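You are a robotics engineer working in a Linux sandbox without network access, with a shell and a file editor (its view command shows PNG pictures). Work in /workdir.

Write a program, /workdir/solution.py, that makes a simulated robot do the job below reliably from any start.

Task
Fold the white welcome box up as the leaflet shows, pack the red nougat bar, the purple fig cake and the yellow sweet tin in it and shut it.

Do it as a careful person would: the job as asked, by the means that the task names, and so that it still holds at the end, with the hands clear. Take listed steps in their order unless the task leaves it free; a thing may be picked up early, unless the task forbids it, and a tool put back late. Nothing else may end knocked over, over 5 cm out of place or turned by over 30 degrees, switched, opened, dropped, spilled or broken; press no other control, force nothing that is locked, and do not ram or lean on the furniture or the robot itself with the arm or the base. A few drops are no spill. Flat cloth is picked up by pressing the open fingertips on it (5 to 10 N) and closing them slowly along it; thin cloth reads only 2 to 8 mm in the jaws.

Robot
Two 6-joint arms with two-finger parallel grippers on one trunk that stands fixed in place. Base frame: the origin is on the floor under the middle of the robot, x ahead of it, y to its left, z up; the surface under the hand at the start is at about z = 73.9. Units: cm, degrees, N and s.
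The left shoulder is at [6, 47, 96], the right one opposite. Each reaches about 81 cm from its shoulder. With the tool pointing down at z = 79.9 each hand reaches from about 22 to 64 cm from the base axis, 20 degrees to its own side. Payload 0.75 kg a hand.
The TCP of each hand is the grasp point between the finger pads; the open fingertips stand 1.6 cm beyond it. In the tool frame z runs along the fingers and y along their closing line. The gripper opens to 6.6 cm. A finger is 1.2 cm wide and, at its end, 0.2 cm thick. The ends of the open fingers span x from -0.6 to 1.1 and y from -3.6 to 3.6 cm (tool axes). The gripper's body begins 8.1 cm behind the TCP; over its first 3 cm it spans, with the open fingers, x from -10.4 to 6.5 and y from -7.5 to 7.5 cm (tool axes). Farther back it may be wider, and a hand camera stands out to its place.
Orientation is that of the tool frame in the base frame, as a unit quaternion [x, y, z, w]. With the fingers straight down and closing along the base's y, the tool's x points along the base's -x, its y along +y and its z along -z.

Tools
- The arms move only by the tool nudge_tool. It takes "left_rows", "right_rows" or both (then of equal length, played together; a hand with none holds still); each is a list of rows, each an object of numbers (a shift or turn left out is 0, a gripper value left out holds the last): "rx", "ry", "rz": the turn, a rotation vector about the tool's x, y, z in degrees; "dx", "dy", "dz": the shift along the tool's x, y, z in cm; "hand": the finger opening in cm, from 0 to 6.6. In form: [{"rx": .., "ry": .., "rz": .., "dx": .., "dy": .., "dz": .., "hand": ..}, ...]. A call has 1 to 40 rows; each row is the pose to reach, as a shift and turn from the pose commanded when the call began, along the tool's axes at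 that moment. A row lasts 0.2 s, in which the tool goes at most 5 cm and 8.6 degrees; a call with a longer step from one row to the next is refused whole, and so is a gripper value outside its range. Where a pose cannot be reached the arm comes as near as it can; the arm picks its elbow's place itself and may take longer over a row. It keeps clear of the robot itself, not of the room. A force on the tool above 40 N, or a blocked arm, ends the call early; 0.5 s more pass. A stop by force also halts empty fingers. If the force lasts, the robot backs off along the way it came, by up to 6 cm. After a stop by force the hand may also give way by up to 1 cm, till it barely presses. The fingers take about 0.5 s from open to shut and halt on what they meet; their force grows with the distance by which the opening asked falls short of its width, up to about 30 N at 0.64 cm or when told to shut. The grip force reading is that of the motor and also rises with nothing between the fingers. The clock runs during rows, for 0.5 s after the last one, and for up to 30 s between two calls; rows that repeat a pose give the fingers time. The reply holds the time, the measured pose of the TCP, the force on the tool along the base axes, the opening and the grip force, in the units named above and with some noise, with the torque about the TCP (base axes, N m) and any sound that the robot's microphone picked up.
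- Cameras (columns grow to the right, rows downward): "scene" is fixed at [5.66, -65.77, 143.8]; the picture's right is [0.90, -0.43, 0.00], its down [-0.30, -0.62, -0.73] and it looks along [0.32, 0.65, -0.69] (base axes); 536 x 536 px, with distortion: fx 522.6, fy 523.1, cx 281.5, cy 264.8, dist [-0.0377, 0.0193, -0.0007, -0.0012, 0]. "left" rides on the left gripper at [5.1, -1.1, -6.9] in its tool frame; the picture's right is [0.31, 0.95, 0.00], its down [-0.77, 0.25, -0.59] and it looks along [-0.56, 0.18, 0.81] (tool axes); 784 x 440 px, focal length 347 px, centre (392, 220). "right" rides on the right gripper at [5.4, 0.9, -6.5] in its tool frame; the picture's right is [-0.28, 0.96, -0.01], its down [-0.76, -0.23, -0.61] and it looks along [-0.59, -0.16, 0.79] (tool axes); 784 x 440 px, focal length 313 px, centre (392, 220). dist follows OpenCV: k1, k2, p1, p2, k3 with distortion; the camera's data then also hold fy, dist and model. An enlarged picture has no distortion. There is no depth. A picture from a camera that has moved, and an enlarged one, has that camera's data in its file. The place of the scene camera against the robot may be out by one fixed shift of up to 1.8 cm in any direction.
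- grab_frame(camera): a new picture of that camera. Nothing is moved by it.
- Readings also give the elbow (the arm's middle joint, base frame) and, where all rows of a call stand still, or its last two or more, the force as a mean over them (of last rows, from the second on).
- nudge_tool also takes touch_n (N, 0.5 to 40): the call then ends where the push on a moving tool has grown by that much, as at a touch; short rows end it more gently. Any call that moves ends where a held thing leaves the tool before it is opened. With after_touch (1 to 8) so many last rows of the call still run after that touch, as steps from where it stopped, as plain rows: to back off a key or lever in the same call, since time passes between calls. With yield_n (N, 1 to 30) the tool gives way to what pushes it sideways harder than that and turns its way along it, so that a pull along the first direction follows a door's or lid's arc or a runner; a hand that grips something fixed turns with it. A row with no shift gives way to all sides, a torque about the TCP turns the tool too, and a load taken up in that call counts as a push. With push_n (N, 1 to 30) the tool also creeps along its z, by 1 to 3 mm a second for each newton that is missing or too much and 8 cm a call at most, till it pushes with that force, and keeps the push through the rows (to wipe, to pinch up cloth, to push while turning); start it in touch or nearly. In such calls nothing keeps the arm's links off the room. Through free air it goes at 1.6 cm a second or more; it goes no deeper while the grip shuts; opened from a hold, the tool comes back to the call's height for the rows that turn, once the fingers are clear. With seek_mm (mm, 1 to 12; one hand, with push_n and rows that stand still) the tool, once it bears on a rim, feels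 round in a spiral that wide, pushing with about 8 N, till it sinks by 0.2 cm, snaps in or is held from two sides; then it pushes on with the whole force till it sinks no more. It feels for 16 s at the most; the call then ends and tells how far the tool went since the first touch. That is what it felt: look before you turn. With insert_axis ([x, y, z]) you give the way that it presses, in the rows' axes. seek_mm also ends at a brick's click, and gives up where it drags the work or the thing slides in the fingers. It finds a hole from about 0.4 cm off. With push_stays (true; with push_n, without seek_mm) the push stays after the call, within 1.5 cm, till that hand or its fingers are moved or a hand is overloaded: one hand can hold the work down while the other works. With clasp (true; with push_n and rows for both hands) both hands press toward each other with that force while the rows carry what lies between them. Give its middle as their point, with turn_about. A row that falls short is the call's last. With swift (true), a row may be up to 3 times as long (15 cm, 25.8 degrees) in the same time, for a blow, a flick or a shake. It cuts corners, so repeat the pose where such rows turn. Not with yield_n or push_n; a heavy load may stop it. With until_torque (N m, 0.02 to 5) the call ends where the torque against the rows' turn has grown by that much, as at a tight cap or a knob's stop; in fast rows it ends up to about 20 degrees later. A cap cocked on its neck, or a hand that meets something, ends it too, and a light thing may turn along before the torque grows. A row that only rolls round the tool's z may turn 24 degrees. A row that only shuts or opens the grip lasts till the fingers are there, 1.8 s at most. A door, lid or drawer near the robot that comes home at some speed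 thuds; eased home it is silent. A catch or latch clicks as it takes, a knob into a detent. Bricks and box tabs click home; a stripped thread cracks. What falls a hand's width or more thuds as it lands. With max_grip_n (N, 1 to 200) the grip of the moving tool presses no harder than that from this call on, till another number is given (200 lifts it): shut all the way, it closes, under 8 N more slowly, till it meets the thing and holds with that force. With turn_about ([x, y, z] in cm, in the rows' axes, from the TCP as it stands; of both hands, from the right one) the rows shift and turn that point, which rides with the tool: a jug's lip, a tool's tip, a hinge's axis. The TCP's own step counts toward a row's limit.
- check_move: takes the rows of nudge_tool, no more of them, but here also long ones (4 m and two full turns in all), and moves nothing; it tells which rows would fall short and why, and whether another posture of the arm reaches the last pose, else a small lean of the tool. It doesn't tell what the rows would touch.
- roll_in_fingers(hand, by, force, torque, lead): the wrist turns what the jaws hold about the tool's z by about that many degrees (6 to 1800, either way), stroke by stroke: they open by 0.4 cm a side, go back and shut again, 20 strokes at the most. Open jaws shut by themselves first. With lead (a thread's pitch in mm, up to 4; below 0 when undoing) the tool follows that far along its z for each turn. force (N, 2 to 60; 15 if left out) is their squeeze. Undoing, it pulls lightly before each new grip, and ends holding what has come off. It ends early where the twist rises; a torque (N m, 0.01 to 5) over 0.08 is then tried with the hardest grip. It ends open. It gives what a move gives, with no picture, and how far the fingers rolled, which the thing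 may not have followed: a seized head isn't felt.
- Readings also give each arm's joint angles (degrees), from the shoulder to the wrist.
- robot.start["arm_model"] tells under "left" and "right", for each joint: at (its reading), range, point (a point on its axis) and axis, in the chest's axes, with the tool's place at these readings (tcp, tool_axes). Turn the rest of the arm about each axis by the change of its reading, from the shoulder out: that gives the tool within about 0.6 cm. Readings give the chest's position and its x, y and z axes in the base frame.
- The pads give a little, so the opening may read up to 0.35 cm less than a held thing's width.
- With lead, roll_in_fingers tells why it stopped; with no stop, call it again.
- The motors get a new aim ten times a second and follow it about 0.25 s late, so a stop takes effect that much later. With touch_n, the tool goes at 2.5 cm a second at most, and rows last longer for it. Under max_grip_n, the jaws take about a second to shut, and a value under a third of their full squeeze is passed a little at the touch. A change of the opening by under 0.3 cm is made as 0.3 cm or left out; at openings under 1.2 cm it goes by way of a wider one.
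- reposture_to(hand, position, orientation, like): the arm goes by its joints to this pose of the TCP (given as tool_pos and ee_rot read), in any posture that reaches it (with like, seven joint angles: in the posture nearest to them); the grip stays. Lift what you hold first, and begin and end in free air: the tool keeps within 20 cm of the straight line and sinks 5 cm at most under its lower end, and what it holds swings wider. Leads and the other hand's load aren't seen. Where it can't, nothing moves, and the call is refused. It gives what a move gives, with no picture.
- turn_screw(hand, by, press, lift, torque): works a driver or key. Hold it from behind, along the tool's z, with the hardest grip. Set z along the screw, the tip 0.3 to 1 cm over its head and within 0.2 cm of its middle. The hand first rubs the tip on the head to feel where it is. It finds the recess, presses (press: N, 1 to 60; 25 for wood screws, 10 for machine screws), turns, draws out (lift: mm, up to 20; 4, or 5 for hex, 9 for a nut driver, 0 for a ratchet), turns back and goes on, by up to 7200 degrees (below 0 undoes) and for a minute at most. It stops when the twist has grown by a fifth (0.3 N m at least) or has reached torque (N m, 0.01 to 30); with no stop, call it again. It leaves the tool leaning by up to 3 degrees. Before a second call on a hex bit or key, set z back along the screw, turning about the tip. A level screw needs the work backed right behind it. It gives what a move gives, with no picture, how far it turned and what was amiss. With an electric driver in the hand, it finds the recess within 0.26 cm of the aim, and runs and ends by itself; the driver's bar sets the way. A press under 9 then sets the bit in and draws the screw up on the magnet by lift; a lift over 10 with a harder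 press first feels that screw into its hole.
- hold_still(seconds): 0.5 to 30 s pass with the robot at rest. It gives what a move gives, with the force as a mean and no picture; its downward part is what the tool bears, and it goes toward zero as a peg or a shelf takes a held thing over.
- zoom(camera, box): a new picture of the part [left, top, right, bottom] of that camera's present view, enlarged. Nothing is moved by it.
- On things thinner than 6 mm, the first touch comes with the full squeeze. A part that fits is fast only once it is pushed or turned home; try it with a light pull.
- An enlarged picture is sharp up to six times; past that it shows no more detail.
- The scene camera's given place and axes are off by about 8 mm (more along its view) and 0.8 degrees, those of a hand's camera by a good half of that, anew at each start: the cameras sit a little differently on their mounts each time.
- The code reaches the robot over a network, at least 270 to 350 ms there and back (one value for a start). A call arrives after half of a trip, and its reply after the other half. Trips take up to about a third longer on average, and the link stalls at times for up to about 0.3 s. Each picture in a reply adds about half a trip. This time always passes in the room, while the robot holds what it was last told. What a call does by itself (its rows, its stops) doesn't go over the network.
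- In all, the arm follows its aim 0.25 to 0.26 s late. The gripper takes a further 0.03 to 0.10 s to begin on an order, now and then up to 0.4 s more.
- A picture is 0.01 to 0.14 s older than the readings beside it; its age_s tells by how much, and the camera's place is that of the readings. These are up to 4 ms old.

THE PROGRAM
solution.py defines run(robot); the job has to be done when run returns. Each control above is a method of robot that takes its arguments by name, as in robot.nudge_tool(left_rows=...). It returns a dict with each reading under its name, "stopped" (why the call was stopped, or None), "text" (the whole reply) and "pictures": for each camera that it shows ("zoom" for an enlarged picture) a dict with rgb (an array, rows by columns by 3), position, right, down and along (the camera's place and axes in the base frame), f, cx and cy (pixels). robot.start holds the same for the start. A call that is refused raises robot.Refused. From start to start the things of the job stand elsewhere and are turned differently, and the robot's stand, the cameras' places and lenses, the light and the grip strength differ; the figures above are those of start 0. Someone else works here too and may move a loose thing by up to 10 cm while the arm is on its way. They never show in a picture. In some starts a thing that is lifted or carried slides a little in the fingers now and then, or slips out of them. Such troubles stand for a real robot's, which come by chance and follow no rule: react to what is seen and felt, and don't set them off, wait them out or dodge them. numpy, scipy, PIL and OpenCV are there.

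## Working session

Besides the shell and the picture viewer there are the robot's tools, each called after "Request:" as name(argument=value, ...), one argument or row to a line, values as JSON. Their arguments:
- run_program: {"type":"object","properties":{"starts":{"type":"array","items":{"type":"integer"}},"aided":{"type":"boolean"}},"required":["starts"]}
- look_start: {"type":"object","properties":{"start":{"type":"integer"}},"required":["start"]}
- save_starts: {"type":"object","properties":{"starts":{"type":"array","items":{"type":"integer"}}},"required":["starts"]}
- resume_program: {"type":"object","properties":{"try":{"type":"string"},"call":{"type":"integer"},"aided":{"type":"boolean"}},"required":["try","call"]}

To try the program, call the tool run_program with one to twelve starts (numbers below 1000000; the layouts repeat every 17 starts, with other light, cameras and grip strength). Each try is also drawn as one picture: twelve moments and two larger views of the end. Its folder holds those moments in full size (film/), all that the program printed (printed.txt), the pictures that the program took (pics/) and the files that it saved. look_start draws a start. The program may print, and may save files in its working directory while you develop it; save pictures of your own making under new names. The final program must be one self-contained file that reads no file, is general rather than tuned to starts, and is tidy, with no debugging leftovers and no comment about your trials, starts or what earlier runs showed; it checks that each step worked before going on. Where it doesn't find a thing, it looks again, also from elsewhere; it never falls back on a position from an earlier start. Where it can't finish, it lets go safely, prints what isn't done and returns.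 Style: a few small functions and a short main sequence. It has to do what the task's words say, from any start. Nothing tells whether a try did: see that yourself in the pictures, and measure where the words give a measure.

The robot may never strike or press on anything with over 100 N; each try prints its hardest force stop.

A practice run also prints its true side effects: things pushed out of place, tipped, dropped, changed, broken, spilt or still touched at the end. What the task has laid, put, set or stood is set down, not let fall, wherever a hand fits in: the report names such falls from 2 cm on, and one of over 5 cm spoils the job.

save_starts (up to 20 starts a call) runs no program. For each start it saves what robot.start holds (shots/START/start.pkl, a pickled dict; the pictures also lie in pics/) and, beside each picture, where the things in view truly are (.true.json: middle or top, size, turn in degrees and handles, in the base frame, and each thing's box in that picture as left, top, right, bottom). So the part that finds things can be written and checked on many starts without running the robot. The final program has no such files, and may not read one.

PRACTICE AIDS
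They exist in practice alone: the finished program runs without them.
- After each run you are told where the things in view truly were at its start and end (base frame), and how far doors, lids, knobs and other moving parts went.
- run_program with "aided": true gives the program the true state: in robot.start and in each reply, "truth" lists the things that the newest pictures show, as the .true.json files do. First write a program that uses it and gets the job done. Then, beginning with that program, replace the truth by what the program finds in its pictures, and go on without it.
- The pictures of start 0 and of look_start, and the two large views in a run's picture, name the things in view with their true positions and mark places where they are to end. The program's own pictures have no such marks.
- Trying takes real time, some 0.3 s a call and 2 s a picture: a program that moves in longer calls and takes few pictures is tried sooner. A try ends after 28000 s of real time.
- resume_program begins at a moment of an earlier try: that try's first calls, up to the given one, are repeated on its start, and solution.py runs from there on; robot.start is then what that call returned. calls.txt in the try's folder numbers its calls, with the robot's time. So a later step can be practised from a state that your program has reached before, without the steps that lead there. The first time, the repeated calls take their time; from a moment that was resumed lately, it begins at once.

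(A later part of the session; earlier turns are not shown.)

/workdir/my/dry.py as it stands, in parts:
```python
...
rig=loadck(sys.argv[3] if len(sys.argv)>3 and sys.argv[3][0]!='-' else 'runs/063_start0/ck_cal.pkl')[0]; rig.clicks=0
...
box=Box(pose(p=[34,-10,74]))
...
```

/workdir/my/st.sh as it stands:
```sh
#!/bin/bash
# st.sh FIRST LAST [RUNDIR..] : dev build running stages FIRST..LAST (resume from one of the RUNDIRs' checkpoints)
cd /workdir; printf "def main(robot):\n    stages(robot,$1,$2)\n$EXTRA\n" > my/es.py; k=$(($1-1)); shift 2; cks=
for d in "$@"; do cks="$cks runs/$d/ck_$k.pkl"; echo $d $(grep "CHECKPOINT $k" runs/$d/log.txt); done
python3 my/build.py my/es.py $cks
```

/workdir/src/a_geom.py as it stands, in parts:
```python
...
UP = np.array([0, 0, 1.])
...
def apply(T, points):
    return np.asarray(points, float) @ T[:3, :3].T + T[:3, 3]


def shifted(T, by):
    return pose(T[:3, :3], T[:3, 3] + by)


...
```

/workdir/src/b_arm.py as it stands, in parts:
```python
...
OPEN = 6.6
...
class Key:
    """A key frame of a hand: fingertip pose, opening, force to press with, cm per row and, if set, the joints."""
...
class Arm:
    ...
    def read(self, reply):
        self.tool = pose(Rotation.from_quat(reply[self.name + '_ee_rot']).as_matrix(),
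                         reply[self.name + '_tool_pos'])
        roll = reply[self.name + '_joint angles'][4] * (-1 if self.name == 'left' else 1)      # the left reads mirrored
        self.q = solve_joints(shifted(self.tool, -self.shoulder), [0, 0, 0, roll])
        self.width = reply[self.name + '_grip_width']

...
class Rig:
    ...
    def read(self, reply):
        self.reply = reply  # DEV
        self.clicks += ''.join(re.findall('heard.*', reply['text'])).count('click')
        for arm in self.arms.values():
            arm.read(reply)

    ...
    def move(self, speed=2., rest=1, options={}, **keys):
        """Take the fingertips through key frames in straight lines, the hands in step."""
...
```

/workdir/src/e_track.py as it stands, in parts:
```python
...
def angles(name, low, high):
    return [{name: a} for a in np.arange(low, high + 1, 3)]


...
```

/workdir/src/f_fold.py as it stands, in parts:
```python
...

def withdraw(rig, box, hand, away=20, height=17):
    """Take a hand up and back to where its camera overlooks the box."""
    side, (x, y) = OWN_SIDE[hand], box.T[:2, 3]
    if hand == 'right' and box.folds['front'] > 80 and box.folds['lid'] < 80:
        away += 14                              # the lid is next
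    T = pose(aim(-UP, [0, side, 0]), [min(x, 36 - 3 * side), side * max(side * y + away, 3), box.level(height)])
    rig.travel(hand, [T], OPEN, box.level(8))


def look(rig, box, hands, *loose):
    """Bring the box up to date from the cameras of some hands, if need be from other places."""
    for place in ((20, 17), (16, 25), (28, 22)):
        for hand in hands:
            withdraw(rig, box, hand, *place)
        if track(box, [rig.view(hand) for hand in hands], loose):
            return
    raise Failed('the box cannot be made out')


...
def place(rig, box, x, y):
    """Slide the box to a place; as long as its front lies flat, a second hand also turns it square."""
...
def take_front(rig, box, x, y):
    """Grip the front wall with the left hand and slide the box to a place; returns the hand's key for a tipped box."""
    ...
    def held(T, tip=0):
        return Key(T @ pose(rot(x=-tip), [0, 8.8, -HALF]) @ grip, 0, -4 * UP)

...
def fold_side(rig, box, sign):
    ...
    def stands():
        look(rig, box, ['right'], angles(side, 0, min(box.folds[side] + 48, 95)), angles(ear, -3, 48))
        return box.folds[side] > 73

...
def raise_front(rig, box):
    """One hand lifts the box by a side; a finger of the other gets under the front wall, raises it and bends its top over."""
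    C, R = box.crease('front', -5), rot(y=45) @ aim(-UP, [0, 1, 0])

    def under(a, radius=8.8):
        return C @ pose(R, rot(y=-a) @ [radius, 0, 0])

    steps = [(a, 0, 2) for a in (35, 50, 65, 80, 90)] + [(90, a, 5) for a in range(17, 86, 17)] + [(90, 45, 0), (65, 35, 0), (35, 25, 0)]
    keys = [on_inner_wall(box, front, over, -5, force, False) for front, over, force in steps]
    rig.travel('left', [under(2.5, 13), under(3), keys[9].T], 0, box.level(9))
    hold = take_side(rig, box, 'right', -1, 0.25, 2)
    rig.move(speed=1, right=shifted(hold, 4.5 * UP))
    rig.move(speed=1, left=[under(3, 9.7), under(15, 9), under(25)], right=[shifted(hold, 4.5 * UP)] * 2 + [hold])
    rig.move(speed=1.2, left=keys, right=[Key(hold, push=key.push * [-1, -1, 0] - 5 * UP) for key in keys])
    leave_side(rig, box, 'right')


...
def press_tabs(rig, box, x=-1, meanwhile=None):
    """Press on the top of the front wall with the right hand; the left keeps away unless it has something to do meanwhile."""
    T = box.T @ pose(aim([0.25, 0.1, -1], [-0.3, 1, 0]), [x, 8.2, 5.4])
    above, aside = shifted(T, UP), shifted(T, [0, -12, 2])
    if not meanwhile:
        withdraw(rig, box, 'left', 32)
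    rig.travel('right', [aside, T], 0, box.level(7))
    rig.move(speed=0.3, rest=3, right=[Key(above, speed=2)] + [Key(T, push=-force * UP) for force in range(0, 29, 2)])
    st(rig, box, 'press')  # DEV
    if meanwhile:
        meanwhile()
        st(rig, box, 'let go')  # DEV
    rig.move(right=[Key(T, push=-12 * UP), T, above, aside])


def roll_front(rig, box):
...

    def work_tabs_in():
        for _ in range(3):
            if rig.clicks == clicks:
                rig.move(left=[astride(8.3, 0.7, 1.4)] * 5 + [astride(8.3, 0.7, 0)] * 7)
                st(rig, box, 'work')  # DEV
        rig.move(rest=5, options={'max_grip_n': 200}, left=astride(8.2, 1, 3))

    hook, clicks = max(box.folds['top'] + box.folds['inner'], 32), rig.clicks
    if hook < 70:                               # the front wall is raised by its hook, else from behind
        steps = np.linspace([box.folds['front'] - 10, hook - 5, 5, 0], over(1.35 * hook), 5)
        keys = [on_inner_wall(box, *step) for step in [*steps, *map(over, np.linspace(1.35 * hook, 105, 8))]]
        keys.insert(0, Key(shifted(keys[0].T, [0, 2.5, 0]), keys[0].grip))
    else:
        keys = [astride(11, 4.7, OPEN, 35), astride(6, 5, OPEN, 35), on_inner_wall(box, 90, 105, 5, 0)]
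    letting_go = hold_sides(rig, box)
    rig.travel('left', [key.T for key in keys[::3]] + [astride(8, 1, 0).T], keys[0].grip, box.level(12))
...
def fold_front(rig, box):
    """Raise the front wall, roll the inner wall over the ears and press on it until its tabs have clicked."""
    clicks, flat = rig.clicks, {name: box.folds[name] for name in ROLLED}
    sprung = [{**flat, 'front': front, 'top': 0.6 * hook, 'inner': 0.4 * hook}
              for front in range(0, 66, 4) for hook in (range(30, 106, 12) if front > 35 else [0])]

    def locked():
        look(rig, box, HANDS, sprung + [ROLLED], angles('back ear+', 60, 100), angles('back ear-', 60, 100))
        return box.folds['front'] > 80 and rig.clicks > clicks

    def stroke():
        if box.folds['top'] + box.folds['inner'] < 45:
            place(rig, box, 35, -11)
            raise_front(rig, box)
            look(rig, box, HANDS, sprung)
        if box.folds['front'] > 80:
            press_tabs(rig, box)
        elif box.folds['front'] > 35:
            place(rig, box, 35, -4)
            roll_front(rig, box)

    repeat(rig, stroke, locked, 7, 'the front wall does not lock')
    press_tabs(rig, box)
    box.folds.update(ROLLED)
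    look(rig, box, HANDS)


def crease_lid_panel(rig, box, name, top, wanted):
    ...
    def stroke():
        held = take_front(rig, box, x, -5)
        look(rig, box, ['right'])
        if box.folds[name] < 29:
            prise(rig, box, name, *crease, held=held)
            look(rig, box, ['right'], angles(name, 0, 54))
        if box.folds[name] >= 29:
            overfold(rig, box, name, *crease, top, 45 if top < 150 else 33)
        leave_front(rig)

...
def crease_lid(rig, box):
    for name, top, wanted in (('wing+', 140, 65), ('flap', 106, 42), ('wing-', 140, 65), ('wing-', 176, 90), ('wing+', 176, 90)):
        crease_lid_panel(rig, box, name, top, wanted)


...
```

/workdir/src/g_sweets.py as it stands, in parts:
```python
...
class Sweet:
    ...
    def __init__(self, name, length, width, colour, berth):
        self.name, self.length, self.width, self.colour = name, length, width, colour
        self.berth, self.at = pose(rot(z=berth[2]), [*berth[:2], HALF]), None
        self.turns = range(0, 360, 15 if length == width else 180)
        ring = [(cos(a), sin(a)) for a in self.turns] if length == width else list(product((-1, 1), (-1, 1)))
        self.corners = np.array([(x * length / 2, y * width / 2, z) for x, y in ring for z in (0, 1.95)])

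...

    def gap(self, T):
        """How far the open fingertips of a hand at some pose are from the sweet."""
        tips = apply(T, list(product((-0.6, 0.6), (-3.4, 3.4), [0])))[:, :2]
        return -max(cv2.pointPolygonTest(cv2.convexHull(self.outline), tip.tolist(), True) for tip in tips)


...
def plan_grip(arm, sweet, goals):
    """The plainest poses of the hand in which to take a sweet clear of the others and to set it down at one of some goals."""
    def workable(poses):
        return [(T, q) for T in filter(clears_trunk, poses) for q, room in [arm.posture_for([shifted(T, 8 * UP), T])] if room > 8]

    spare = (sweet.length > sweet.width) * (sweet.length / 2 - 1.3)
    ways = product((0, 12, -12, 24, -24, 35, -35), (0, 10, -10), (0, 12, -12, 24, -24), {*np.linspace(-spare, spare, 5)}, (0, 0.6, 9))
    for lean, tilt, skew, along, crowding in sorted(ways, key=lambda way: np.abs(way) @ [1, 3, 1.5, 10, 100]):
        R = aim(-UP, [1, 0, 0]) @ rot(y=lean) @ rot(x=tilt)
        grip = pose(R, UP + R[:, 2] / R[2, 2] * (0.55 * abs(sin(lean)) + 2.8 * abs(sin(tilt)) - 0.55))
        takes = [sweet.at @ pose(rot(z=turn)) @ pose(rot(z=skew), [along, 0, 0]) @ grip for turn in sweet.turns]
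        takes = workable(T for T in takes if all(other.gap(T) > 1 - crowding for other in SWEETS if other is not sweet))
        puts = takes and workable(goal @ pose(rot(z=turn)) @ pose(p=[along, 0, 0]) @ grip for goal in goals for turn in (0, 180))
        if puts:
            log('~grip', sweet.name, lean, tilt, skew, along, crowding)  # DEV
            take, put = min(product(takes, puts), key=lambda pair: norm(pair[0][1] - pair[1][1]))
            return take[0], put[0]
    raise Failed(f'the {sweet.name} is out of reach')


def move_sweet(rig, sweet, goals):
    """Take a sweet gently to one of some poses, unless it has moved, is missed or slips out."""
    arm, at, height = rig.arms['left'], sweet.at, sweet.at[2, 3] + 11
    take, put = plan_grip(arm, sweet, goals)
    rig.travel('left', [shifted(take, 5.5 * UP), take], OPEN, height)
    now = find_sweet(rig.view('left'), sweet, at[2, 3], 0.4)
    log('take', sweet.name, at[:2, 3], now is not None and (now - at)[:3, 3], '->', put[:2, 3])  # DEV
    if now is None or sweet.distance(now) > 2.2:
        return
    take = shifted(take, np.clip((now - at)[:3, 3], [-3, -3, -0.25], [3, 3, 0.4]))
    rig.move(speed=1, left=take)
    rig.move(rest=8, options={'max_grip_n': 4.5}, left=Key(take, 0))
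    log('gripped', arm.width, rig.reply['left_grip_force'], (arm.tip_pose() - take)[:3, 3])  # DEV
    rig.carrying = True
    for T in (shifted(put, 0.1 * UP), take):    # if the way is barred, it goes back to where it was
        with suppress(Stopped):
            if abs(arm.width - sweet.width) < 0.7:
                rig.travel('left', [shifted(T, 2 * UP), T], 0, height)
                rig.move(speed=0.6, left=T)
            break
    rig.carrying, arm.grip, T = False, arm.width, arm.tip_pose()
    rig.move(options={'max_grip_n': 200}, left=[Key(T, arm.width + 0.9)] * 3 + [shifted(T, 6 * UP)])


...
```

```bash
cd /workdir && python3 - <<'E'
s=open('src/f_fold.py').read()
def rep(a,b):
    global s
    assert s.count(a)==1,a
    s=s.replace(a,b)
rep('def withdraw(rig, box, hand, away=20, height=17):','def withdraw(rig, box, hand, away=20, height=17, aside=0):')
rep('[min(x, 36 - 3 * side), side','[np.clip(x + aside, 29, 36 - 3 * side), side')
rep('def look(rig, box, hands, *loose):','def look(rig, box, hands, *loose, aside=0):')
rep('withdraw(rig, box, hand, *place)','withdraw(rig, box, hand, *place, aside)')
rep('angles(ear, -3, 48))','angles(ear, -3, 48), aside=6 * sign - 1)')
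rep('[(90, a, 5) for a in range(17, 86, 17)]','[(90, a, 5) for a in range(15, 76, 15)]')
rep('[x, 8.2, 5.4]','[x, 8.1, 5.4]')
rep("box.folds['inner'], 32), rig.clicks","box.folds['inner'], 29), rig.clicks")
rep('range(30, 106, 12)','range(26, 111, 12)')
rep("box.folds['top'] + box.folds['inner'] < 45:\n            place(rig, box, 35, -11)","box.folds['top'] + box.folds['inner'] < 45:\n            place(rig, box, 36, -11)")
rep('place(rig, box, 35, -4)','place(rig, box, 36.5, -4)')
rep('''        held = take_front(rig, box, x, -5)
''','''        held = take_front(rig, box, x, -5)
        rig.move(speed=1, left=[held(8), held(0)])      # off the table, the box settles in the grip
''')
rep("('wing-', 140, 65)","('wing-', 130, 65)")
open('src/f_fold.py','w').write(s)
s=open('src/g_sweets.py').read()
rep('''        self.turns = range''','''        self.opening = min(width + 1.8, OPEN)
        self.turns = range''')
rep('''    def gap(self, T):
        """How far the open fingertips of a hand at some pose are from the sweet."""
        tips = apply(T, list(product((-0.6, 0.6), (-3.4, 3.4), [0])))[:, :2]''','''    def gap(self, T, opening):
        """How far the fingertips of a hand at some pose are from the sweet."""
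        tips = apply(T, list(product((-0.6, 0.6), (-opening / 2, opening / 2), [0])))[:, :2]''')
rep('''    spare = (sweet.length > sweet.width) * (sweet.length / 2 - 1.3)
    ways = product((0, 12, -12, 24, -24, 35, -35), (0, 10, -10), (0, 12, -12, 24, -24), {*np.linspace(-spare, spare, 5)}, (0, 0.6, 9))
    for lean, tilt, skew, along, crowding in sorted(ways, key=lambda way: np.abs(way) @ [1, 3, 1.5, 10, 100]):''','''    off_middle = (0, 0.9, -0.9, 1.8, -1.8) if sweet.length > sweet.width else [0]     # farther out it swings in the grip
    ways = product((0, 12, -12, 24, -24, 35, -35), (0, 10, -10), (0, 12, -12, 24, -24), off_middle, (0, 0.3, 0.6, 9))
    for lean, tilt, skew, along, crowding in sorted(ways, key=lambda way: np.abs(way) @ [1, 3, 1.5, 25, 100]):''')
rep('other.gap(T) > 1 - crowding','other.gap(T, sweet.opening) > 1.1 - crowding')
rep('rig.move(speed=1, left=take)','rig.move(speed=1, left=[Key(shifted(take, 2.5 * UP), sweet.opening), take])')
open('src/g_sweets.py','w').write(s)
E
python3 my/dry.py 1 7 | awk '!s[$0]++' | grep 'hands\|plat\|leaf\|ball\|room\|pitch\|STOP\|Error' | cut -c1-120; my/st.sh 0 7; cat my/tev.py; grep -h -A2 'grip red nougat bar 0 0 0 -2.1' runs/07*/log.txt | head -0; grep -h 'take \|gripped\|packed' runs/07[34]*/log.txt | awk '/^packed/{if($NF>0.7)print} /False/{print} /^gripped/{if($2<3.5)print}' | head -20
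```

```text
fold_sides>fold_side>prise>travel r 10 leaf=2.0 
fold_sides>fold_side>prise r 7 leaf=1.4 
fold_sides>fold_side>prise r 24 table=2.0 leaf=1.7 body=1.9floor 
fold_sides>fold_side>prise>travel r 11 leaf=2.1 
fold_sides>fold_side>prise r 21 table=2.0 leaf=1.8 body=2.0floor 
fold_sides>fold_side>overfold r 18 table=2.1 body=1.0side+ right room=8 [ 41.  62.  55.  33.  99. -53.] 
fold_ears>fold_ear>tuck_ear>travel r 20 plat=2.1 fing=0.2side- 
fold_ears>fold_ear>tuck_ear>travel l 20 plat=2.1 fing=0.2side- 
fold_ears>fold_ear>tuck_ear>travel r 20 leaf=1.6 fing=0.2side+ right room=7 [  30.   37.   91.   24.   51. -168.] 
fold_ears>fold_ear>tuck_ear r 26  right room=7 [  30.   35.   94.   25.   50. -168.] 
fold_ears>fold_ear>tuck_ear>travel l 20 ball=0.2 leaf=1.6 fing=0.2side+ 
fold_ears>fold_ear>tuck_ear l 26 ball=0.3 
fold_ears>fold_ear>tuck_ear l 15 ball=1.6 
fold_front>place>slide>look>withdraw>travel r 11 hands=1.6 
fold_front>roll_front>travel l 20 ball=1.8 
fold_front>roll_front l 25 ball=1.8 leaf=1.2 body=-0.6inner 
fold_front>roll_front l 12 ball=1.8 leaf=1.0 body=-1.0inner 
fold_front>roll_front l 11 ball=1.8 leaf=1.2 body=-0.6inner 
fold_front>roll_front l 2 ball=1.8 leaf=1.5 body=0.2inner 
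fold_front>roll_front>press_tabs r 28 hands=2.0 
fold_front>roll_front>press_tabs>work_tabs_in l 13 ball=1.8 hands=2.0 leaf=1.5 body=0.2inner 
fold_front>roll_front>press_tabs>work_tabs_in l 6 ball=1.8 hands=2.0 leaf=1.6 body=0.5inner 
fold_front>roll_front>press_tabs r 11 hands=2.0 
fold_front>roll_front l 5 ball=1.8 
crease_lid>crease_lid_panel>prise>travel r 11 leaf=1.0 fing=0.5wing+ 
crease_lid>crease_lid_panel>prise r 5 leaf=1.3 
crease_lid>crease_lid_panel>prise r 25 table=1.7 plat=1.4 body=1.7lid 
crease_lid>crease_lid_panel>prise r 31 table=1.7 plat=1.4 body=1.7lid 
crease_lid>crease_lid_panel>prise r 16 table=1.7 leaf=0.8 body=1.7lid 
crease_lid>crease_lid_panel>prise r 24 table=1.7 leaf=0.4 body=1.5wing+ 
pack>pack_sweet>move_sweet>travel l 14 ball=-0.2 
pack>pack_sweet>move_sweet l 7 ball=-1.7 
pack>pack_sweet>move_sweet l 9 ball=-0.1 
pack>pack_sweet>move_sweet l 7 ball=-0.4 
pack>pack_sweet>packed>look_for>view_from>travel l 24 ball=1.5 
shut_lid>tuck_flap>travel l 21 hands=0.2 
shut_lid>tuck_flap l 8 hands=0.3 
"""tev.py RUNDIR.. : rerun the tracker on recorded tracks, list the bad ones"""
exec(open('/workdir/my/trk.py').read())
import multiprocessing as mp
cv2.setNumThreads(1)
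SH=[0]
def seen(box,share,loose): SH[0]=share
_cf=choose_folds
def choose_folds(box,*a): _cf(box,*a); SH[1:]=[dict(box.folds)]
def work(r):
    views=views_of(r); box=Box(r['before'][0]); loose=[n for g in r['groups'] for n in g[0]]
    box.folds={**r['before'][1],**{n:a for n,a in r['t'].items() if n not in loose and abs(a-r['before'][1][n])>8}}
    t0=time.time(); ok=track(box,views,r['groups']); names=[n for n in loose if n in r['t'] or n=='back']
    T={**box.folds,**{n:r['full'][n] for n in names}}
    return r['d'],r['n'],ok,SH[0],np.r_[box.T[:2,3]-r['b']['centre'][:2],wrap(rotvec(box.T)[2]-r['b']['yaw']+180)] if r['b'] else np.full(3,np.nan),fold_err(box.folds,T,names) if names else 0,' '.join('%s=%.0f>%.0f/%.0f'%(n,SH[1][n],box.folds[n],T[n]) for n in names if abs(box.folds[n]-T[n])>4),time.time()-t0
R=[]
for d in sys.argv[1:]:
    rs=loadtracks(d); known={}
    for r in rs: known.update(r['t']); r['full']=dict(known)
    for a,b in zip(rs[::-1][1:],rs[::-1]):
        if 'back' not in a['t'] and a['t'].get('lid',0)>3: a['full']['back']=min(b['full']['back'],31)
    R+=rs
with mp.Pool(2) as p: O=p.map(work,R,1)
for d in sys.argv[1:]:
    o=[x for x in O if x[0]==d]; E=np.array([x[4] for x in o]); m=np.nanmedian(E,0)
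    print(d,len(o),'pose sd',np.nanstd(np.clip(E-m,-2,2),0),'fold',round(np.mean([min(x[5],3) for x in o]),2),'share',np.percentile([x[3] for x in o],[0,5,50]),'t',round(np.mean([x[7] for x in o]),1))
    for x in o:
        if not x[2] or x[5]>1 or norm((x[4]-m)[:2])>.5: print('  ',x[1],round(x[3],2),x[4]-m,round(x[5],1),x[6])
packed red nougat bar 48.97
packed red nougat bar 36.38
take yellow sweet tin [41.3  21.18] False -> [35.5 38.5]
packed red nougat bar 4.7
packed purple fig cake 37.63
packed yellow sweet tin 28.14
packed yellow sweet tin 20.13
packed red nougat bar 4.25
gripped 0.04 0.0 [-0.08 -0.03 -0.12]
take red nougat bar [32.64 35.04] False -> [37.33 -3.84]
packed red nougat bar 49.32
packed purple fig cake 48.82
packed purple fig cake 27.29
packed purple fig cake 0.77
```

```bash
cd /workdir && grep -B3 'packed.* [2-4][0-9]\.[0-9]*$' runs/07[34]*/log.txt | grep -v '~  sweet' | cut -c6-150 | head -0; for f in runs/07[34]*/log.txt; do grep -v '^~' $f | grep -B4 'packed.* [2-4][0-9]\.[0-9]*$' | grep -v ' see ' | cut -c1-110; done
```

```text
CHECKPOINT 5 call 599 time 1513.6
take red nougat bar [33.21 34.79] [-6.68  6.31 -0.1 ] -> [35.25 -3.81]
packed red nougat bar 48.97
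CHECKPOINT 5 call 617 time 1534.3
take red nougat bar [39.68 35.63] [ 4.21 -6.84 -0.19] -> [37.44 -4.01]
packed red nougat bar 36.38
take purple fig cake [39.83 39.43] [-0.17 -0.03 -0.14] -> [33.61  2.64]
gripped 4.7 4.6 [-0.09  0.09 -0.15]
   !! 604 stopped in row 7 (left hand): the held thing left the tool; the commanded pose is now the measured o
packed purple fig cake 37.63
--
take yellow sweet tin [45.3  30.23] [-0.01  0.07 -0.05] -> [39.69  2.6 ]
gripped 5.28 5.7 [-0.03  0.09 -0.03]
   !! 635 heard: thud
   !! 635 stopped in row 10 (left hand): the held thing left the tool; the commanded pose is now the measured 
packed yellow sweet tin 28.14
take yellow sweet tin [45.22 30.21] [ 0.64 -8.   -0.15] -> [39.65  2.57]
packed yellow sweet tin 20.13
CHECKPOINT 5 call 654 time 1618.3
take red nougat bar [32.64 35.04] False -> [37.33 -3.84]
packed red nougat bar 49.32
gripped 3.78 2.8 [-0.15 -0.09 -0.1 ]
packed red nougat bar 0.29
take purple fig cake [31.63 43.48] [-4.56  4.09 -0.33] -> [34.07  2.19]
packed purple fig cake 48.82
gripped 3.76 3.7 [-0.14  0.05 -0.07]
packed red nougat bar 0.16
take purple fig cake [40.8  31.61] [ 5.05 -3.71 -0.37] -> [34.3  1.9]
packed purple fig cake 27.29
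```

Request:
run_program(
  starts=[104,108,110,111,119,120,122,123,130,131,134,135],
  aided=true,
)

```text
start 104: the program ran to its end; ended at 1737 s after 696 calls; force stops 0; side effects: none; picture: runs/075_start104/film.png
truly, at the start (base frame, cm): white welcome box middle [43.4, -11.7, 73.5], turned 155.0 degrees; red nougat bar middle [33.3, 12.5, 74.3], turned -111.0 degrees; white welcome box inside top [43.3, -11.8, 73.7], turned 155.0 degrees; purple fig cake middle [47.6, 21.5, 74.4], turned 66.0 degrees; yellow sweet tin middle [40.0, 11.4, 74.4], turned 51.0 degrees; white welcome box right side middle [33.7, -7.2, 73.5], turned to -0.0 degrees (shut 90.0, open 0.0); white welcome box right back ear middle [29.0, -17.3, 73.5], turned to 0.0 degrees (shut 90.0, open 0.0); white welcome box right front ear middle [38.4, 3.1, 73.5], turned to -0.0 degrees (shut 90.0, open 0.0); white welcome box back wall middle [38.7, -21.8, 73.5], turned to -0.0 degrees (shut 90.0, open 0.0); white welcome box front wall middle [48.1, -1.5, 73.5], turned to -0.0 degrees (shut 90.0, open 0.0); white welcome box right lid wing middle [25.3, -27.8, 73.5], turned to 0.0 degrees (shut 90.0, open 0.0); white welcome box wall top middle [49.3, 1.2, 73.5], turned to -0.0 degrees (shut 90.0, open 0.0); white welcome box inner wall middle [50.5, 3.7, 73.5], turned to -0.0 degrees (shut 90.0, open 0.0); white welcome box lid middle [34.2, -31.6, 73.5], turned to 0.0 degrees (shut 90.0, open 0.0); white welcome box left side middle [53.1, -16.1, 73.5], turned to -0.0 degrees (shut 90.0, open 0.0); white welcome box left back ear middle [48.4, -26.3, 73.5], turned to 0.0 degrees (shut 90.0, open 0.0)
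truly, at the end (base frame, cm): white welcome box wall top middle [36.4, 10.4, 78.7], turned to 85.7 degrees (shut 90.0, open 0.0); white welcome box front wall middle [36.4, 10.8, 76.1], turned to 89.5 degrees (shut 90.0, open 0.0); white welcome box inner wall middle [36.4, 10.1, 76.2], turned to 93.5 degrees (shut 90.0, open 0.0); white welcome box lid middle [36.4, 1.4, 78.3], turned to 94.6 degrees (shut 90.0, open 0.0); white welcome box right side middle [28.3, 2.1, 76.1], turned to 90.3 degrees (shut 90.0, open 0.0); white welcome box right lid wing middle [29.0, 1.6, 76.3], turned to 97.6 degrees (shut 90.0, open 0.0); white welcome box left lid wing middle [43.8, 1.6, 76.3], turned to 97.9 degrees (shut 90.0, open 0.0); white welcome box left side middle [44.6, 2.1, 76.1], turned to 89.7 degrees (shut 90.0, open 0.0); white welcome box back wall middle [36.4, -6.7, 76.1], turned to 87.7 degrees (shut 90.0, open 0.0); tennis ball middle [65.9, 9.4, 77.1], turned 84.0 degrees; blue trinket dish middle [65.9, 9.4, 74.4], turned -96.0 degrees; box leaflet middle [79.1, -19.2, 86.7], turned -82.0 degrees
truly, parts that move: white welcome box right side turns from 90 (shut) to 0 (open) degrees: -0 at the start, -0.1 to 142.2 on the way, 90.3 at the end; white welcome box right back ear turns from 90 (shut) to 0 (open) degrees: 0 at the start, -17.7 to 164.7 on the way, 89.5 at the end; white welcome box right front ear turns from 90 (shut) to 0 (open) degrees: -0 at the start, -16 to 162.5 on the way, 89.6 at the end; white welcome box back wall turns from 90 (shut) to 0 (open) degrees: -0 at the start, -8.9 to 90.5 on the way, 87.7 at the end; white welcome box front wall turns from 90 (shut) to 0 (open) degrees: -0 at the start, -0.1 to 90.6 on the way, 89.5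 at the end; white welcome box right lid wing turns from 90 (shut) to 0 (open) degrees: 0 at the start, 0 to 172 on the way, 97.6 at the end; white welcome box wall top turns from 90 (shut) to 0 (open) degrees: -0 at the start, -0.1 to 97.2 on the way, 85.7 at the end; white welcome box inner wall turns from 90 (shut) to 0 (open) degrees: -0 at the start, -0 to 100.1 on the way, 93.5 at the end

start 108: the program ran to its end; ended at 1641 s after 680 calls; force stops 0; side effects: none; picture: runs/075_start108/film.png
truly, at the start (base frame, cm): white welcome box middle [37.4, -17.9, 74.2], turned 167.0 degrees; red nougat bar middle [49.4, 13.0, 75.0], turned 81.0 degrees; white welcome box inside top [37.4, -18.1, 74.3], turned 167.0 degrees; purple fig cake middle [39.2, 16.9, 75.0], turned -20.0 degrees; yellow sweet tin middle [25.1, 7.4, 75.0], turned 32.0 degrees; white welcome box back wall middle [34.9, -28.9, 74.2], turned to -0.0 degrees (shut 90.0, open 0.0); white welcome box right side middle [27.0, -15.5, 74.2], turned to -0.0 degrees (shut 90.0, open 0.0); white welcome box left side middle [47.8, -20.4, 74.2], turned to -0.0 degrees (shut 90.0, open 0.0); white welcome box right back ear middle [24.4, -26.4, 74.2], turned to 0.0 degrees (shut 90.0, open 0.0); white welcome box front wall middle [39.9, -7.0, 74.2], turned to -0.0 degrees (shut 90.0, open 0.0); white welcome box left back ear middle [45.3, -31.2, 74.2], turned to 0.0 degrees (shut 90.0, open 0.0); white welcome box wall top middle [40.6, -4.2, 74.2], turned to -0.0 degrees (shut 90.0, open 0.0); white welcome box right front ear middle [29.5, -4.5, 74.2], turned to -0.0 degrees (shut 90.0, open 0.0); white welcome box left front ear middle [50.4, -9.4, 74.2], turned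 to -0.0 degrees (shut 90.0, open 0.0); white welcome box inner wall middle [41.2, -1.4, 74.2], turned to -0.0 degrees (shut 90.0, open 0.0); white welcome box lid middle [32.4, -39.3, 74.2], turned to 0.0 degrees (shut 90.0, open 0.0)
truly, at the end (base frame, cm): white welcome box middle [36.9, -0.2, 74.2], turned -179.0 degrees; red nougat bar middle [36.6, -3.9, 75.3], turned 1.0 degrees; white welcome box inside top [36.9, -0.4, 74.3], turned -179.0 degrees; purple fig cake middle [34.0, 2.2, 75.3], turned -89.0 degrees; yellow sweet tin middle [44.8, 30.4, 75.0], turned 81.0 degrees; white welcome box lid flap middle [37.5, -26.9, 88.1], turned to 51.9 degrees (shut 90.0, open 0.0); white welcome box wall top middle [36.7, 8.1, 79.3], turned to 86.0 degrees (shut 90.0, open 0.0); white welcome box left front ear middle [41.9, 8.2, 76.8], turned to 89.6 degrees (shut 90.0, open 0.0); white welcome box front wall middle [36.7, 8.4, 76.7], turned to 89.5 degrees (shut 90.0, open 0.0); white welcome box inner wall middle [36.7, 7.7, 76.8], turned to 93.2 degrees (shut 90.0, open 0.0); white welcome box lid middle [37.3, -20.0, 81.5], turned to -0.4 degrees (shut 90.0, open 0.0); white welcome box right lid wing middle [29.9, -19.3, 83.3], turned to 97.4 degrees (shut 90.0, open 0.0); white welcome box right front ear middle [31.5, 8.0, 76.7], turned to 89.6 degrees (shut 90.0, open 0.0); white welcome box left lid wing middle [44.8, -19.0, 83.3], turned to 97.4 degrees (shut 90.0, open 0.0); white welcome box left side middle [45.1, -0.1, 76.7], turned to 89.2 degrees (shut 90.0, open 0.0); white welcome box right side middle [28.8, -0.4, 76.7], turned to 90.9 degrees (shut 90.0, open 0.0)
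truly, parts that move: white welcome box back wall turns from 90 (shut) to 0 (open) degrees: -0 at the start, -9.8 to 90.5 on the way, 33.7 at the end; white welcome box right side turns from 90 (shut) to 0 (open) degrees: -0 at the start, -0 to 142.1 on the way, 90.9 at the end; white welcome box left side turns from 90 (shut) to 0 (open) degrees: -0 at the start, -0.1 to 139.4 on the way, 89.2 at the end; white welcome box right back ear turns from 90 (shut) to 0 (open) degrees: 0 at the start, -18.3 to 160 on the way, 89 at the end; white welcome box front wall turns from 90 (shut) to 0 (open) degrees: -0 at the start, -0.2 to 90.6 on the way, 89.5 at the end; white welcome box left back ear turns from 90 (shut) to 0 (open) degrees: 0 at the start, -8.1 to 158.4 on the way, 88.5 at the end; white welcome box wall top turns from 90 (shut) to 0 (open) degrees: -0 at the start, -0 to 97.7 on the way, 86 at the end; white welcome box right front ear turns from 90 (shut) to 0 (open) degrees: -0 at the start, -16.7 to 165.8 on the way, 89.6 at the end

start 110: the program ran to its end; ended at 1571 s after 647 calls; force stops 0; side effects: none; picture: runs/075_start110/film.png
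truly, at the start (base frame, cm): white welcome box middle [42.2, -15.2, 73.4], turned 146.0 degrees; red nougat bar middle [35.0, 7.5, 74.2], turned 68.0 degrees; white welcome box inside top [42.1, -15.3, 73.6], turned 146.0 degrees; purple fig cake middle [44.7, 17.9, 74.3], turned 172.0 degrees; yellow sweet tin middle [44.7, 10.7, 74.3], turned -64.0 degrees; white welcome box right front ear middle [39.7, 0.1, 73.4], turned to -0.0 degrees (shut 90.0, open 0.0); white welcome box right side middle [33.4, -9.1, 73.4], turned to 0.0 degrees (shut 90.0, open 0.0); white welcome box right back ear middle [27.1, -18.4, 73.4], turned to 0.0 degrees (shut 90.0, open 0.0); white welcome box inner wall middle [51.8, -1.2, 73.4], turned to -0.0 degrees (shut 90.0, open 0.0); white welcome box wall top middle [50.2, -3.5, 73.4], turned to -0.0 degrees (shut 90.0, open 0.0); white welcome box back wall middle [35.9, -24.5, 73.4], turned to -0.0 degrees (shut 90.0, open 0.0); white welcome box front wall middle [48.6, -5.9, 73.4], turned to -0.0 degrees (shut 90.0, open 0.0); tennis ball middle [64.0, 20.6, 77.0], turned 125.0 degrees; white welcome box right lid wing middle [21.7, -28.1, 73.4], turned to 0.0 degrees (shut 90.0, open 0.0); white welcome box left side middle [51.1, -21.3, 73.4], turned to -0.0 degrees (shut 90.0, open 0.0); blue trinket dish middle [64.0, 20.6, 74.3], turned -55.0 degrees
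truly, at the end (base frame, cm): white welcome box middle [36.1, 0.0, 73.4], turned -179.0 degrees; red nougat bar middle [35.4, -3.5, 74.5], turned 1.0 degrees; white welcome box inside top [36.1, -0.2, 73.6], turned -179.0 degrees; purple fig cake middle [32.9, 2.7, 74.6], turned 91.0 degrees; yellow sweet tin middle [40.3, 39.5, 74.3], turned -29.0 degrees; white welcome box lid flap middle [36.6, -26.5, 87.5], turned to 52.3 degrees (shut 90.0, open 0.0); white welcome box wall top middle [35.9, 8.3, 78.5], turned to 84.3 degrees (shut 90.0, open 0.0); white welcome box left front ear middle [41.1, 8.5, 76.0], turned to 89.6 degrees (shut 90.0, open 0.0); white welcome box lid middle [36.5, -19.7, 80.8], turned to 1.1 degrees (shut 90.0, open 0.0); white welcome box front wall middle [35.9, 8.7, 76.0], turned to 89.5 degrees (shut 90.0, open 0.0); white welcome box inner wall middle [35.9, 8.0, 76.1], turned to 94.8 degrees (shut 90.0, open 0.0); white welcome box right lid wing middle [29.0, -19.0, 82.6], turned to 96.2 degrees (shut 90.0, open 0.0); white welcome box left lid wing middle [44.0, -18.7, 82.6], turned to 96.3 degrees (shut 90.0, open 0.0); white welcome box right front ear middle [30.7, 8.2, 76.0], turned to 89.6 degrees (shut 90.0, open 0.0); white welcome box left side middle [44.2, 0.2, 76.0], turned to 89.2 degrees (shut 90.0, open 0.0); white welcome box right side middle [27.9, -0.2, 76.0], turned to 90.1 degrees (shut 90.0, open 0.0)
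truly, parts that move: white welcome box right front ear turns from 90 (shut) to 0 (open) degrees: -0 at the start, -15.7 to 161.3 on the way, 89.6 at the end; white welcome box right side turns from 90 (shut) to 0 (open) degrees: 0 at the start, -0.1 to 142 on the way, 90.1 at the end; white welcome box right back ear turns from 90 (shut) to 0 (open) degrees: 0 at the start, -17.9 to 160 on the way, 88.9 at the end; white welcome box inner wall turns from 90 (shut) to 0 (open) degrees: -0 at the start, -0 to 106 on the way, 94.8 at the end; white welcome box wall top turns from 90 (shut) to 0 (open) degrees: -0 at the start, -0 to 97.1 on the way, 84.3 at the end; white welcome box back wall turns from 90 (shut) to 0 (open) degrees: -0 at the start, -9.7 to 90.5 on the way, 33.3 at the end; white welcome box front wall turns from 90 (shut) to 0 (open) degrees: -0 at the start, -0.4 to 90.6 on the way, 89.5 at the end; white welcome box right lid wing turns from 90 (shut) to 0 (open) degrees: 0 at the start, 0 to 172 on the way, 96.2 at the end

start 111: the program ran to its end; ended at 1795 s after 711 calls; force stops 0; side effects: none; picture: runs/075_start111/film.png
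truly, at the start (base frame, cm): white welcome box middle [38.2, -10.7, 73.4], turned -153.0 degrees; red nougat bar middle [28.1, 28.4, 74.2], turned -92.0 degrees; white welcome box inside top [38.3, -10.8, 73.5], turned -153.0 degrees; purple fig cake middle [33.6, 17.0, 74.2], turned -64.0 degrees; yellow sweet tin middle [55.9, 16.6, 74.2], turned 165.0 degrees; tennis ball middle [53.4, 31.9, 76.9], turned 104.0 degrees; white welcome box right front ear middle [23.5, -5.6, 73.4], turned to -0.0 degrees (shut 90.0, open 0.0); white welcome box right side middle [28.7, -15.6, 73.4], turned to -0.0 degrees (shut 90.0, open 0.0); white welcome box front wall middle [33.0, -0.7, 73.4], turned to -0.0 degrees (shut 90.0, open 0.0); white welcome box wall top middle [31.7, 1.9, 73.4], turned to -0.0 degrees (shut 90.0, open 0.0); white welcome box inner wall middle [30.4, 4.4, 73.4], turned to -0.0 degrees (shut 90.0, open 0.0); blue trinket dish middle [53.4, 31.9, 74.2], turned -76.0 degrees; white welcome box left front ear middle [42.5, 4.2, 73.4], turned to -0.0 degrees (shut 90.0, open 0.0); white welcome box right back ear middle [33.9, -25.5, 73.4], turned to 0.0 degrees (shut 90.0, open 0.0); white welcome box back wall middle [43.4, -20.6, 73.4], turned to -0.0 degrees (shut 90.0, open 0.0); white welcome box left side middle [47.7, -5.7, 73.4], turned to -0.0 degrees (shut 90.0, open 0.0)
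truly, at the end (base frame, cm): white welcome box wall top middle [35.9, 10.3, 78.5], turned to 87.3 degrees (shut 90.0, open 0.0); white welcome box front wall middle [35.9, 10.7, 75.9], turned to 89.4 degrees (shut 90.0, open 0.0); white welcome box inner wall middle [35.9, 10.0, 76.0], turned to 91.9 degrees (shut 90.0, open 0.0); white welcome box lid flap middle [35.9, 9.5, 75.7], turned to 85.1 degrees (shut 90.0, open 0.0); white welcome box lid middle [36.2, 1.3, 78.1], turned to 94.6 degrees (shut 90.0, open 0.0); white welcome box right lid wing middle [28.7, 1.3, 76.1], turned to 97.0 degrees (shut 90.0, open 0.0); white welcome box right side middle [28.1, 1.7, 75.9], turned to 90.6 degrees (shut 90.0, open 0.0); white welcome box left lid wing middle [43.6, 1.8, 76.2], turned to 97.8 degrees (shut 90.0, open 0.0); white welcome box left side middle [44.3, 2.3, 75.9], turned to 89.7 degrees (shut 90.0, open 0.0); white welcome box back wall middle [36.5, -6.8, 75.9], turned to 87.7 degrees (shut 90.0, open 0.0); tennis ball middle [53.4, 31.9, 76.9], turned 104.0 degrees; blue trinket dish middle [53.4, 31.9, 74.2], turned -76.0 degrees
truly, parts that move: white welcome box right front ear turns from 90 (shut) to 0 (open) degrees: -0 at the start, -10.2 to 162.2 on the way, 89.6 at the end; white welcome box right side turns from 90 (shut) to 0 (open) degrees: -0 at the start, -0 to 139.6 on the way, 90.6 at the end; white welcome box front wall turns from 90 (shut) to 0 (open) degrees: -0 at the start, -0 to 90.6 on the way, 89.4 at the end; white welcome box wall top turns from 90 (shut) to 0 (open) degrees: -0 at the start, -0.1 to 97.5 on the way, 87.3 at the end; white welcome box inner wall turns from 90 (shut) to 0 (open) degrees: -0 at the start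, -0 to 99.9 on the way, 91.9 at the end; white welcome box left front ear turns from 90 (shut) to 0 (open) degrees: -0 at the start, -8.1 to 161.8 on the way, 89.6 at the end; white welcome box right back ear turns from 90 (shut) to 0 (open) degrees: 0 at the start, -12.4 to 159.2 on the way, 89.5 at the end; white welcome box back wall turns from 90 (shut) to 0 (open) degrees: -0 at the start, -9.3 to 90.5 on the way, 87.7 at the end

start 119: the program ran to its end; ended at 1654 s after 668 calls; force stops 0; side effects: none; picture: runs/075_start119/film.png
truly, at the start (base frame, cm): white welcome box middle [29.3, -5.9, 74.9], turned 151.0 degrees; red nougat bar middle [33.3, 34.6, 75.7], turned -46.0 degrees; white welcome box inside top [29.2, -6.1, 75.0], turned 151.0 degrees; purple fig cake middle [49.8, 8.0, 75.7], turned -93.0 degrees; yellow sweet tin middle [39.7, 20.4, 75.7], turned 60.0 degrees; white welcome box right side middle [19.9, -0.8, 74.9], turned to -0.0 degrees (shut 90.0, open 0.0); white welcome box back wall middle [23.9, -15.8, 74.9], turned to -0.0 degrees (shut 90.0, open 0.0); white welcome box front wall middle [34.7, 3.9, 74.9], turned to -0.0 degrees (shut 90.0, open 0.0); white welcome box left side middle [38.7, -11.1, 74.9], turned to -0.0 degrees (shut 90.0, open 0.0); white welcome box wall top middle [36.1, 6.5, 74.9], turned to -0.0 degrees (shut 90.0, open 0.0); white welcome box right front ear middle [25.3, 9.1, 74.9], turned to -0.0 degrees (shut 90.0, open 0.0); tennis ball middle [57.2, 23.2, 78.4], turned 145.0 degrees; white welcome box left back ear middle [33.3, -20.9, 74.9], turned to 0.0 degrees (shut 90.0, open 0.0); white welcome box left front ear middle [44.1, -1.2, 74.9], turned to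 -0.0 degrees (shut 90.0, open 0.0); white welcome box inner wall middle [37.5, 8.9, 74.9], turned to -0.0 degrees (shut 90.0, open 0.0); blue trinket dish middle [57.2, 23.2, 75.7], turned -35.0 degrees
truly, at the end (base frame, cm): white welcome box middle [36.6, 1.6, 74.9], turned -179.0 degrees; white welcome box wall top middle [36.5, 10.0, 80.0], turned to 87.1 degrees (shut 90.0, open 0.0); white welcome box front wall middle [36.5, 10.3, 77.4], turned to 89.4 degrees (shut 90.0, open 0.0); white welcome box inner wall middle [36.5, 9.6, 77.5], turned to 92.1 degrees (shut 90.0, open 0.0); white welcome box lid middle [36.6, 0.9, 79.6], turned to 94.6 degrees (shut 90.0, open 0.0); white welcome box right side middle [28.5, 1.5, 77.4], turned to 89.7 degrees (shut 90.0, open 0.0); white welcome box right lid wing middle [29.1, 1.1, 77.7], turned to 96.1 degrees (shut 90.0, open 0.0); white welcome box left lid wing middle [44.1, 1.3, 77.7], turned to 98.0 degrees (shut 90.0, open 0.0); white welcome box left side middle [44.8, 1.8, 77.4], turned to 89.7 degrees (shut 90.0, open 0.0); tennis ball middle [57.2, 23.2, 78.4], turned 145.0 degrees; blue trinket dish middle [57.2, 23.2, 75.7], turned -35.0 degrees; white welcome box back wall middle [36.7, -7.1, 77.4], turned to 87.7 degrees (shut 90.0, open 0.0); box leaflet middle [64.1, -22.2, 88.0], turned -98.0 degrees
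truly, parts that move: white welcome box right side turns from 90 (shut) to 0 (open) degrees: -0 at the start, -0.2 to 139.7 on the way, 89.7 at the end; white welcome box back wall turns from 90 (shut) to 0 (open) degrees: -0 at the start, -9.2 to 90.5 on the way, 87.7 at the end; white welcome box front wall turns from 90 (shut) to 0 (open) degrees: -0 at the start, -0.6 to 90.6 on the way, 89.4 at the end; white welcome box left side turns from 90 (shut) to 0 (open) degrees: -0 at the start, -0.1 to 142.1 on the way, 89.7 at the end; white welcome box wall top turns from 90 (shut) to 0 (open) degrees: -0 at the start, -0.1 to 96.9 on the way, 87.1 at the end; white welcome box right front ear turns from 90 (shut) to 0 (open) degrees: -0 at the start, -9.6 to 159.5 on the way, 89.6 at the end; white welcome box left back ear turns from 90 (shut) to 0 (open) degrees: 0 at the start, -13.1 to 160.9 on the way, 89.5 at the end; white welcome box left front ear turns from 90 (shut) to 0 (open) degrees: -0 at the start, -11.5 to 162.2 on the way, 89.6 at the end

start 120: the program ran to its end; ended at 1660 s after 655 calls; force stops 1, the hardest at 40 N; side effects: none; picture: runs/075_start120/film.png
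truly, at the start (base frame, cm): white welcome box middle [40.7, -24.0, 74.5], turned 162.0 degrees; red nougat bar middle [38.0, 25.9, 75.3], turned -131.0 degrees; white welcome box inside top [40.7, -24.1, 74.7], turned 162.0 degrees; purple fig cake middle [44.0, 9.7, 75.4], turned 175.0 degrees; yellow sweet tin middle [32.3, 7.5, 75.4], turned 10.0 degrees; white welcome box right side middle [30.5, -20.8, 74.5], turned to -0.0 degrees (shut 90.0, open 0.0); white welcome box front wall middle [44.1, -13.3, 74.5], turned to -0.0 degrees (shut 90.0, open 0.0); white welcome box right front ear middle [33.9, -10.0, 74.5], turned to -0.0 degrees (shut 90.0, open 0.0); white welcome box wall top middle [45.0, -10.5, 74.5], turned to -0.0 degrees (shut 90.0, open 0.0); white welcome box inner wall middle [45.8, -7.8, 74.5], turned to -0.0 degrees (shut 90.0, open 0.0); white welcome box right back ear middle [27.1, -31.4, 74.5], turned to 0.0 degrees (shut 90.0, open 0.0); white welcome box left side middle [50.9, -27.2, 74.5], turned to -0.0 degrees (shut 90.0, open 0.0); white welcome box back wall middle [37.3, -34.7, 74.5], turned to -0.0 degrees (shut 90.0, open 0.0); white welcome box left front ear middle [54.3, -16.5, 74.5], turned to -0.0 degrees (shut 90.0, open 0.0); white welcome box left back ear middle [47.5, -37.9, 74.5], turned to 0.0 degrees (shut 90.0, open 0.0); white welcome box lid middle [34.1, -44.9, 74.5], turned to 0.0 degrees (shut 90.0, open 0.0)
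truly, at the end (base frame, cm): white welcome box wall top middle [36.3, 9.4, 79.6], turned to 88.0 degrees (shut 90.0, open 0.0); white welcome box front wall middle [36.3, 9.8, 77.1], turned to 89.4 degrees (shut 90.0, open 0.0); white welcome box inner wall middle [36.3, 9.0, 77.1], turned to 91.2 degrees (shut 90.0, open 0.0); white welcome box lid middle [36.3, 0.4, 79.3], turned to 94.6 degrees (shut 90.0, open 0.0); white welcome box right side middle [28.2, 1.0, 77.1], turned to 89.7 degrees (shut 90.0, open 0.0); white welcome box right lid wing middle [28.8, 0.6, 77.3], turned to 96.6 degrees (shut 90.0, open 0.0); white welcome box left lid wing middle [43.8, 0.7, 77.3], turned to 97.5 degrees (shut 90.0, open 0.0); white welcome box left side middle [44.5, 1.1, 77.1], turned to 89.6 degrees (shut 90.0, open 0.0); white welcome box back wall middle [36.4, -7.7, 77.1], turned to 87.7 degrees (shut 90.0, open 0.0); tennis ball middle [60.6, 10.1, 78.1], turned 108.0 degrees; blue trinket dish middle [60.6, 10.1, 75.4], turned -72.0 degrees; box leaflet middle [73.9, -24.2, 87.6], turned -84.0 degrees
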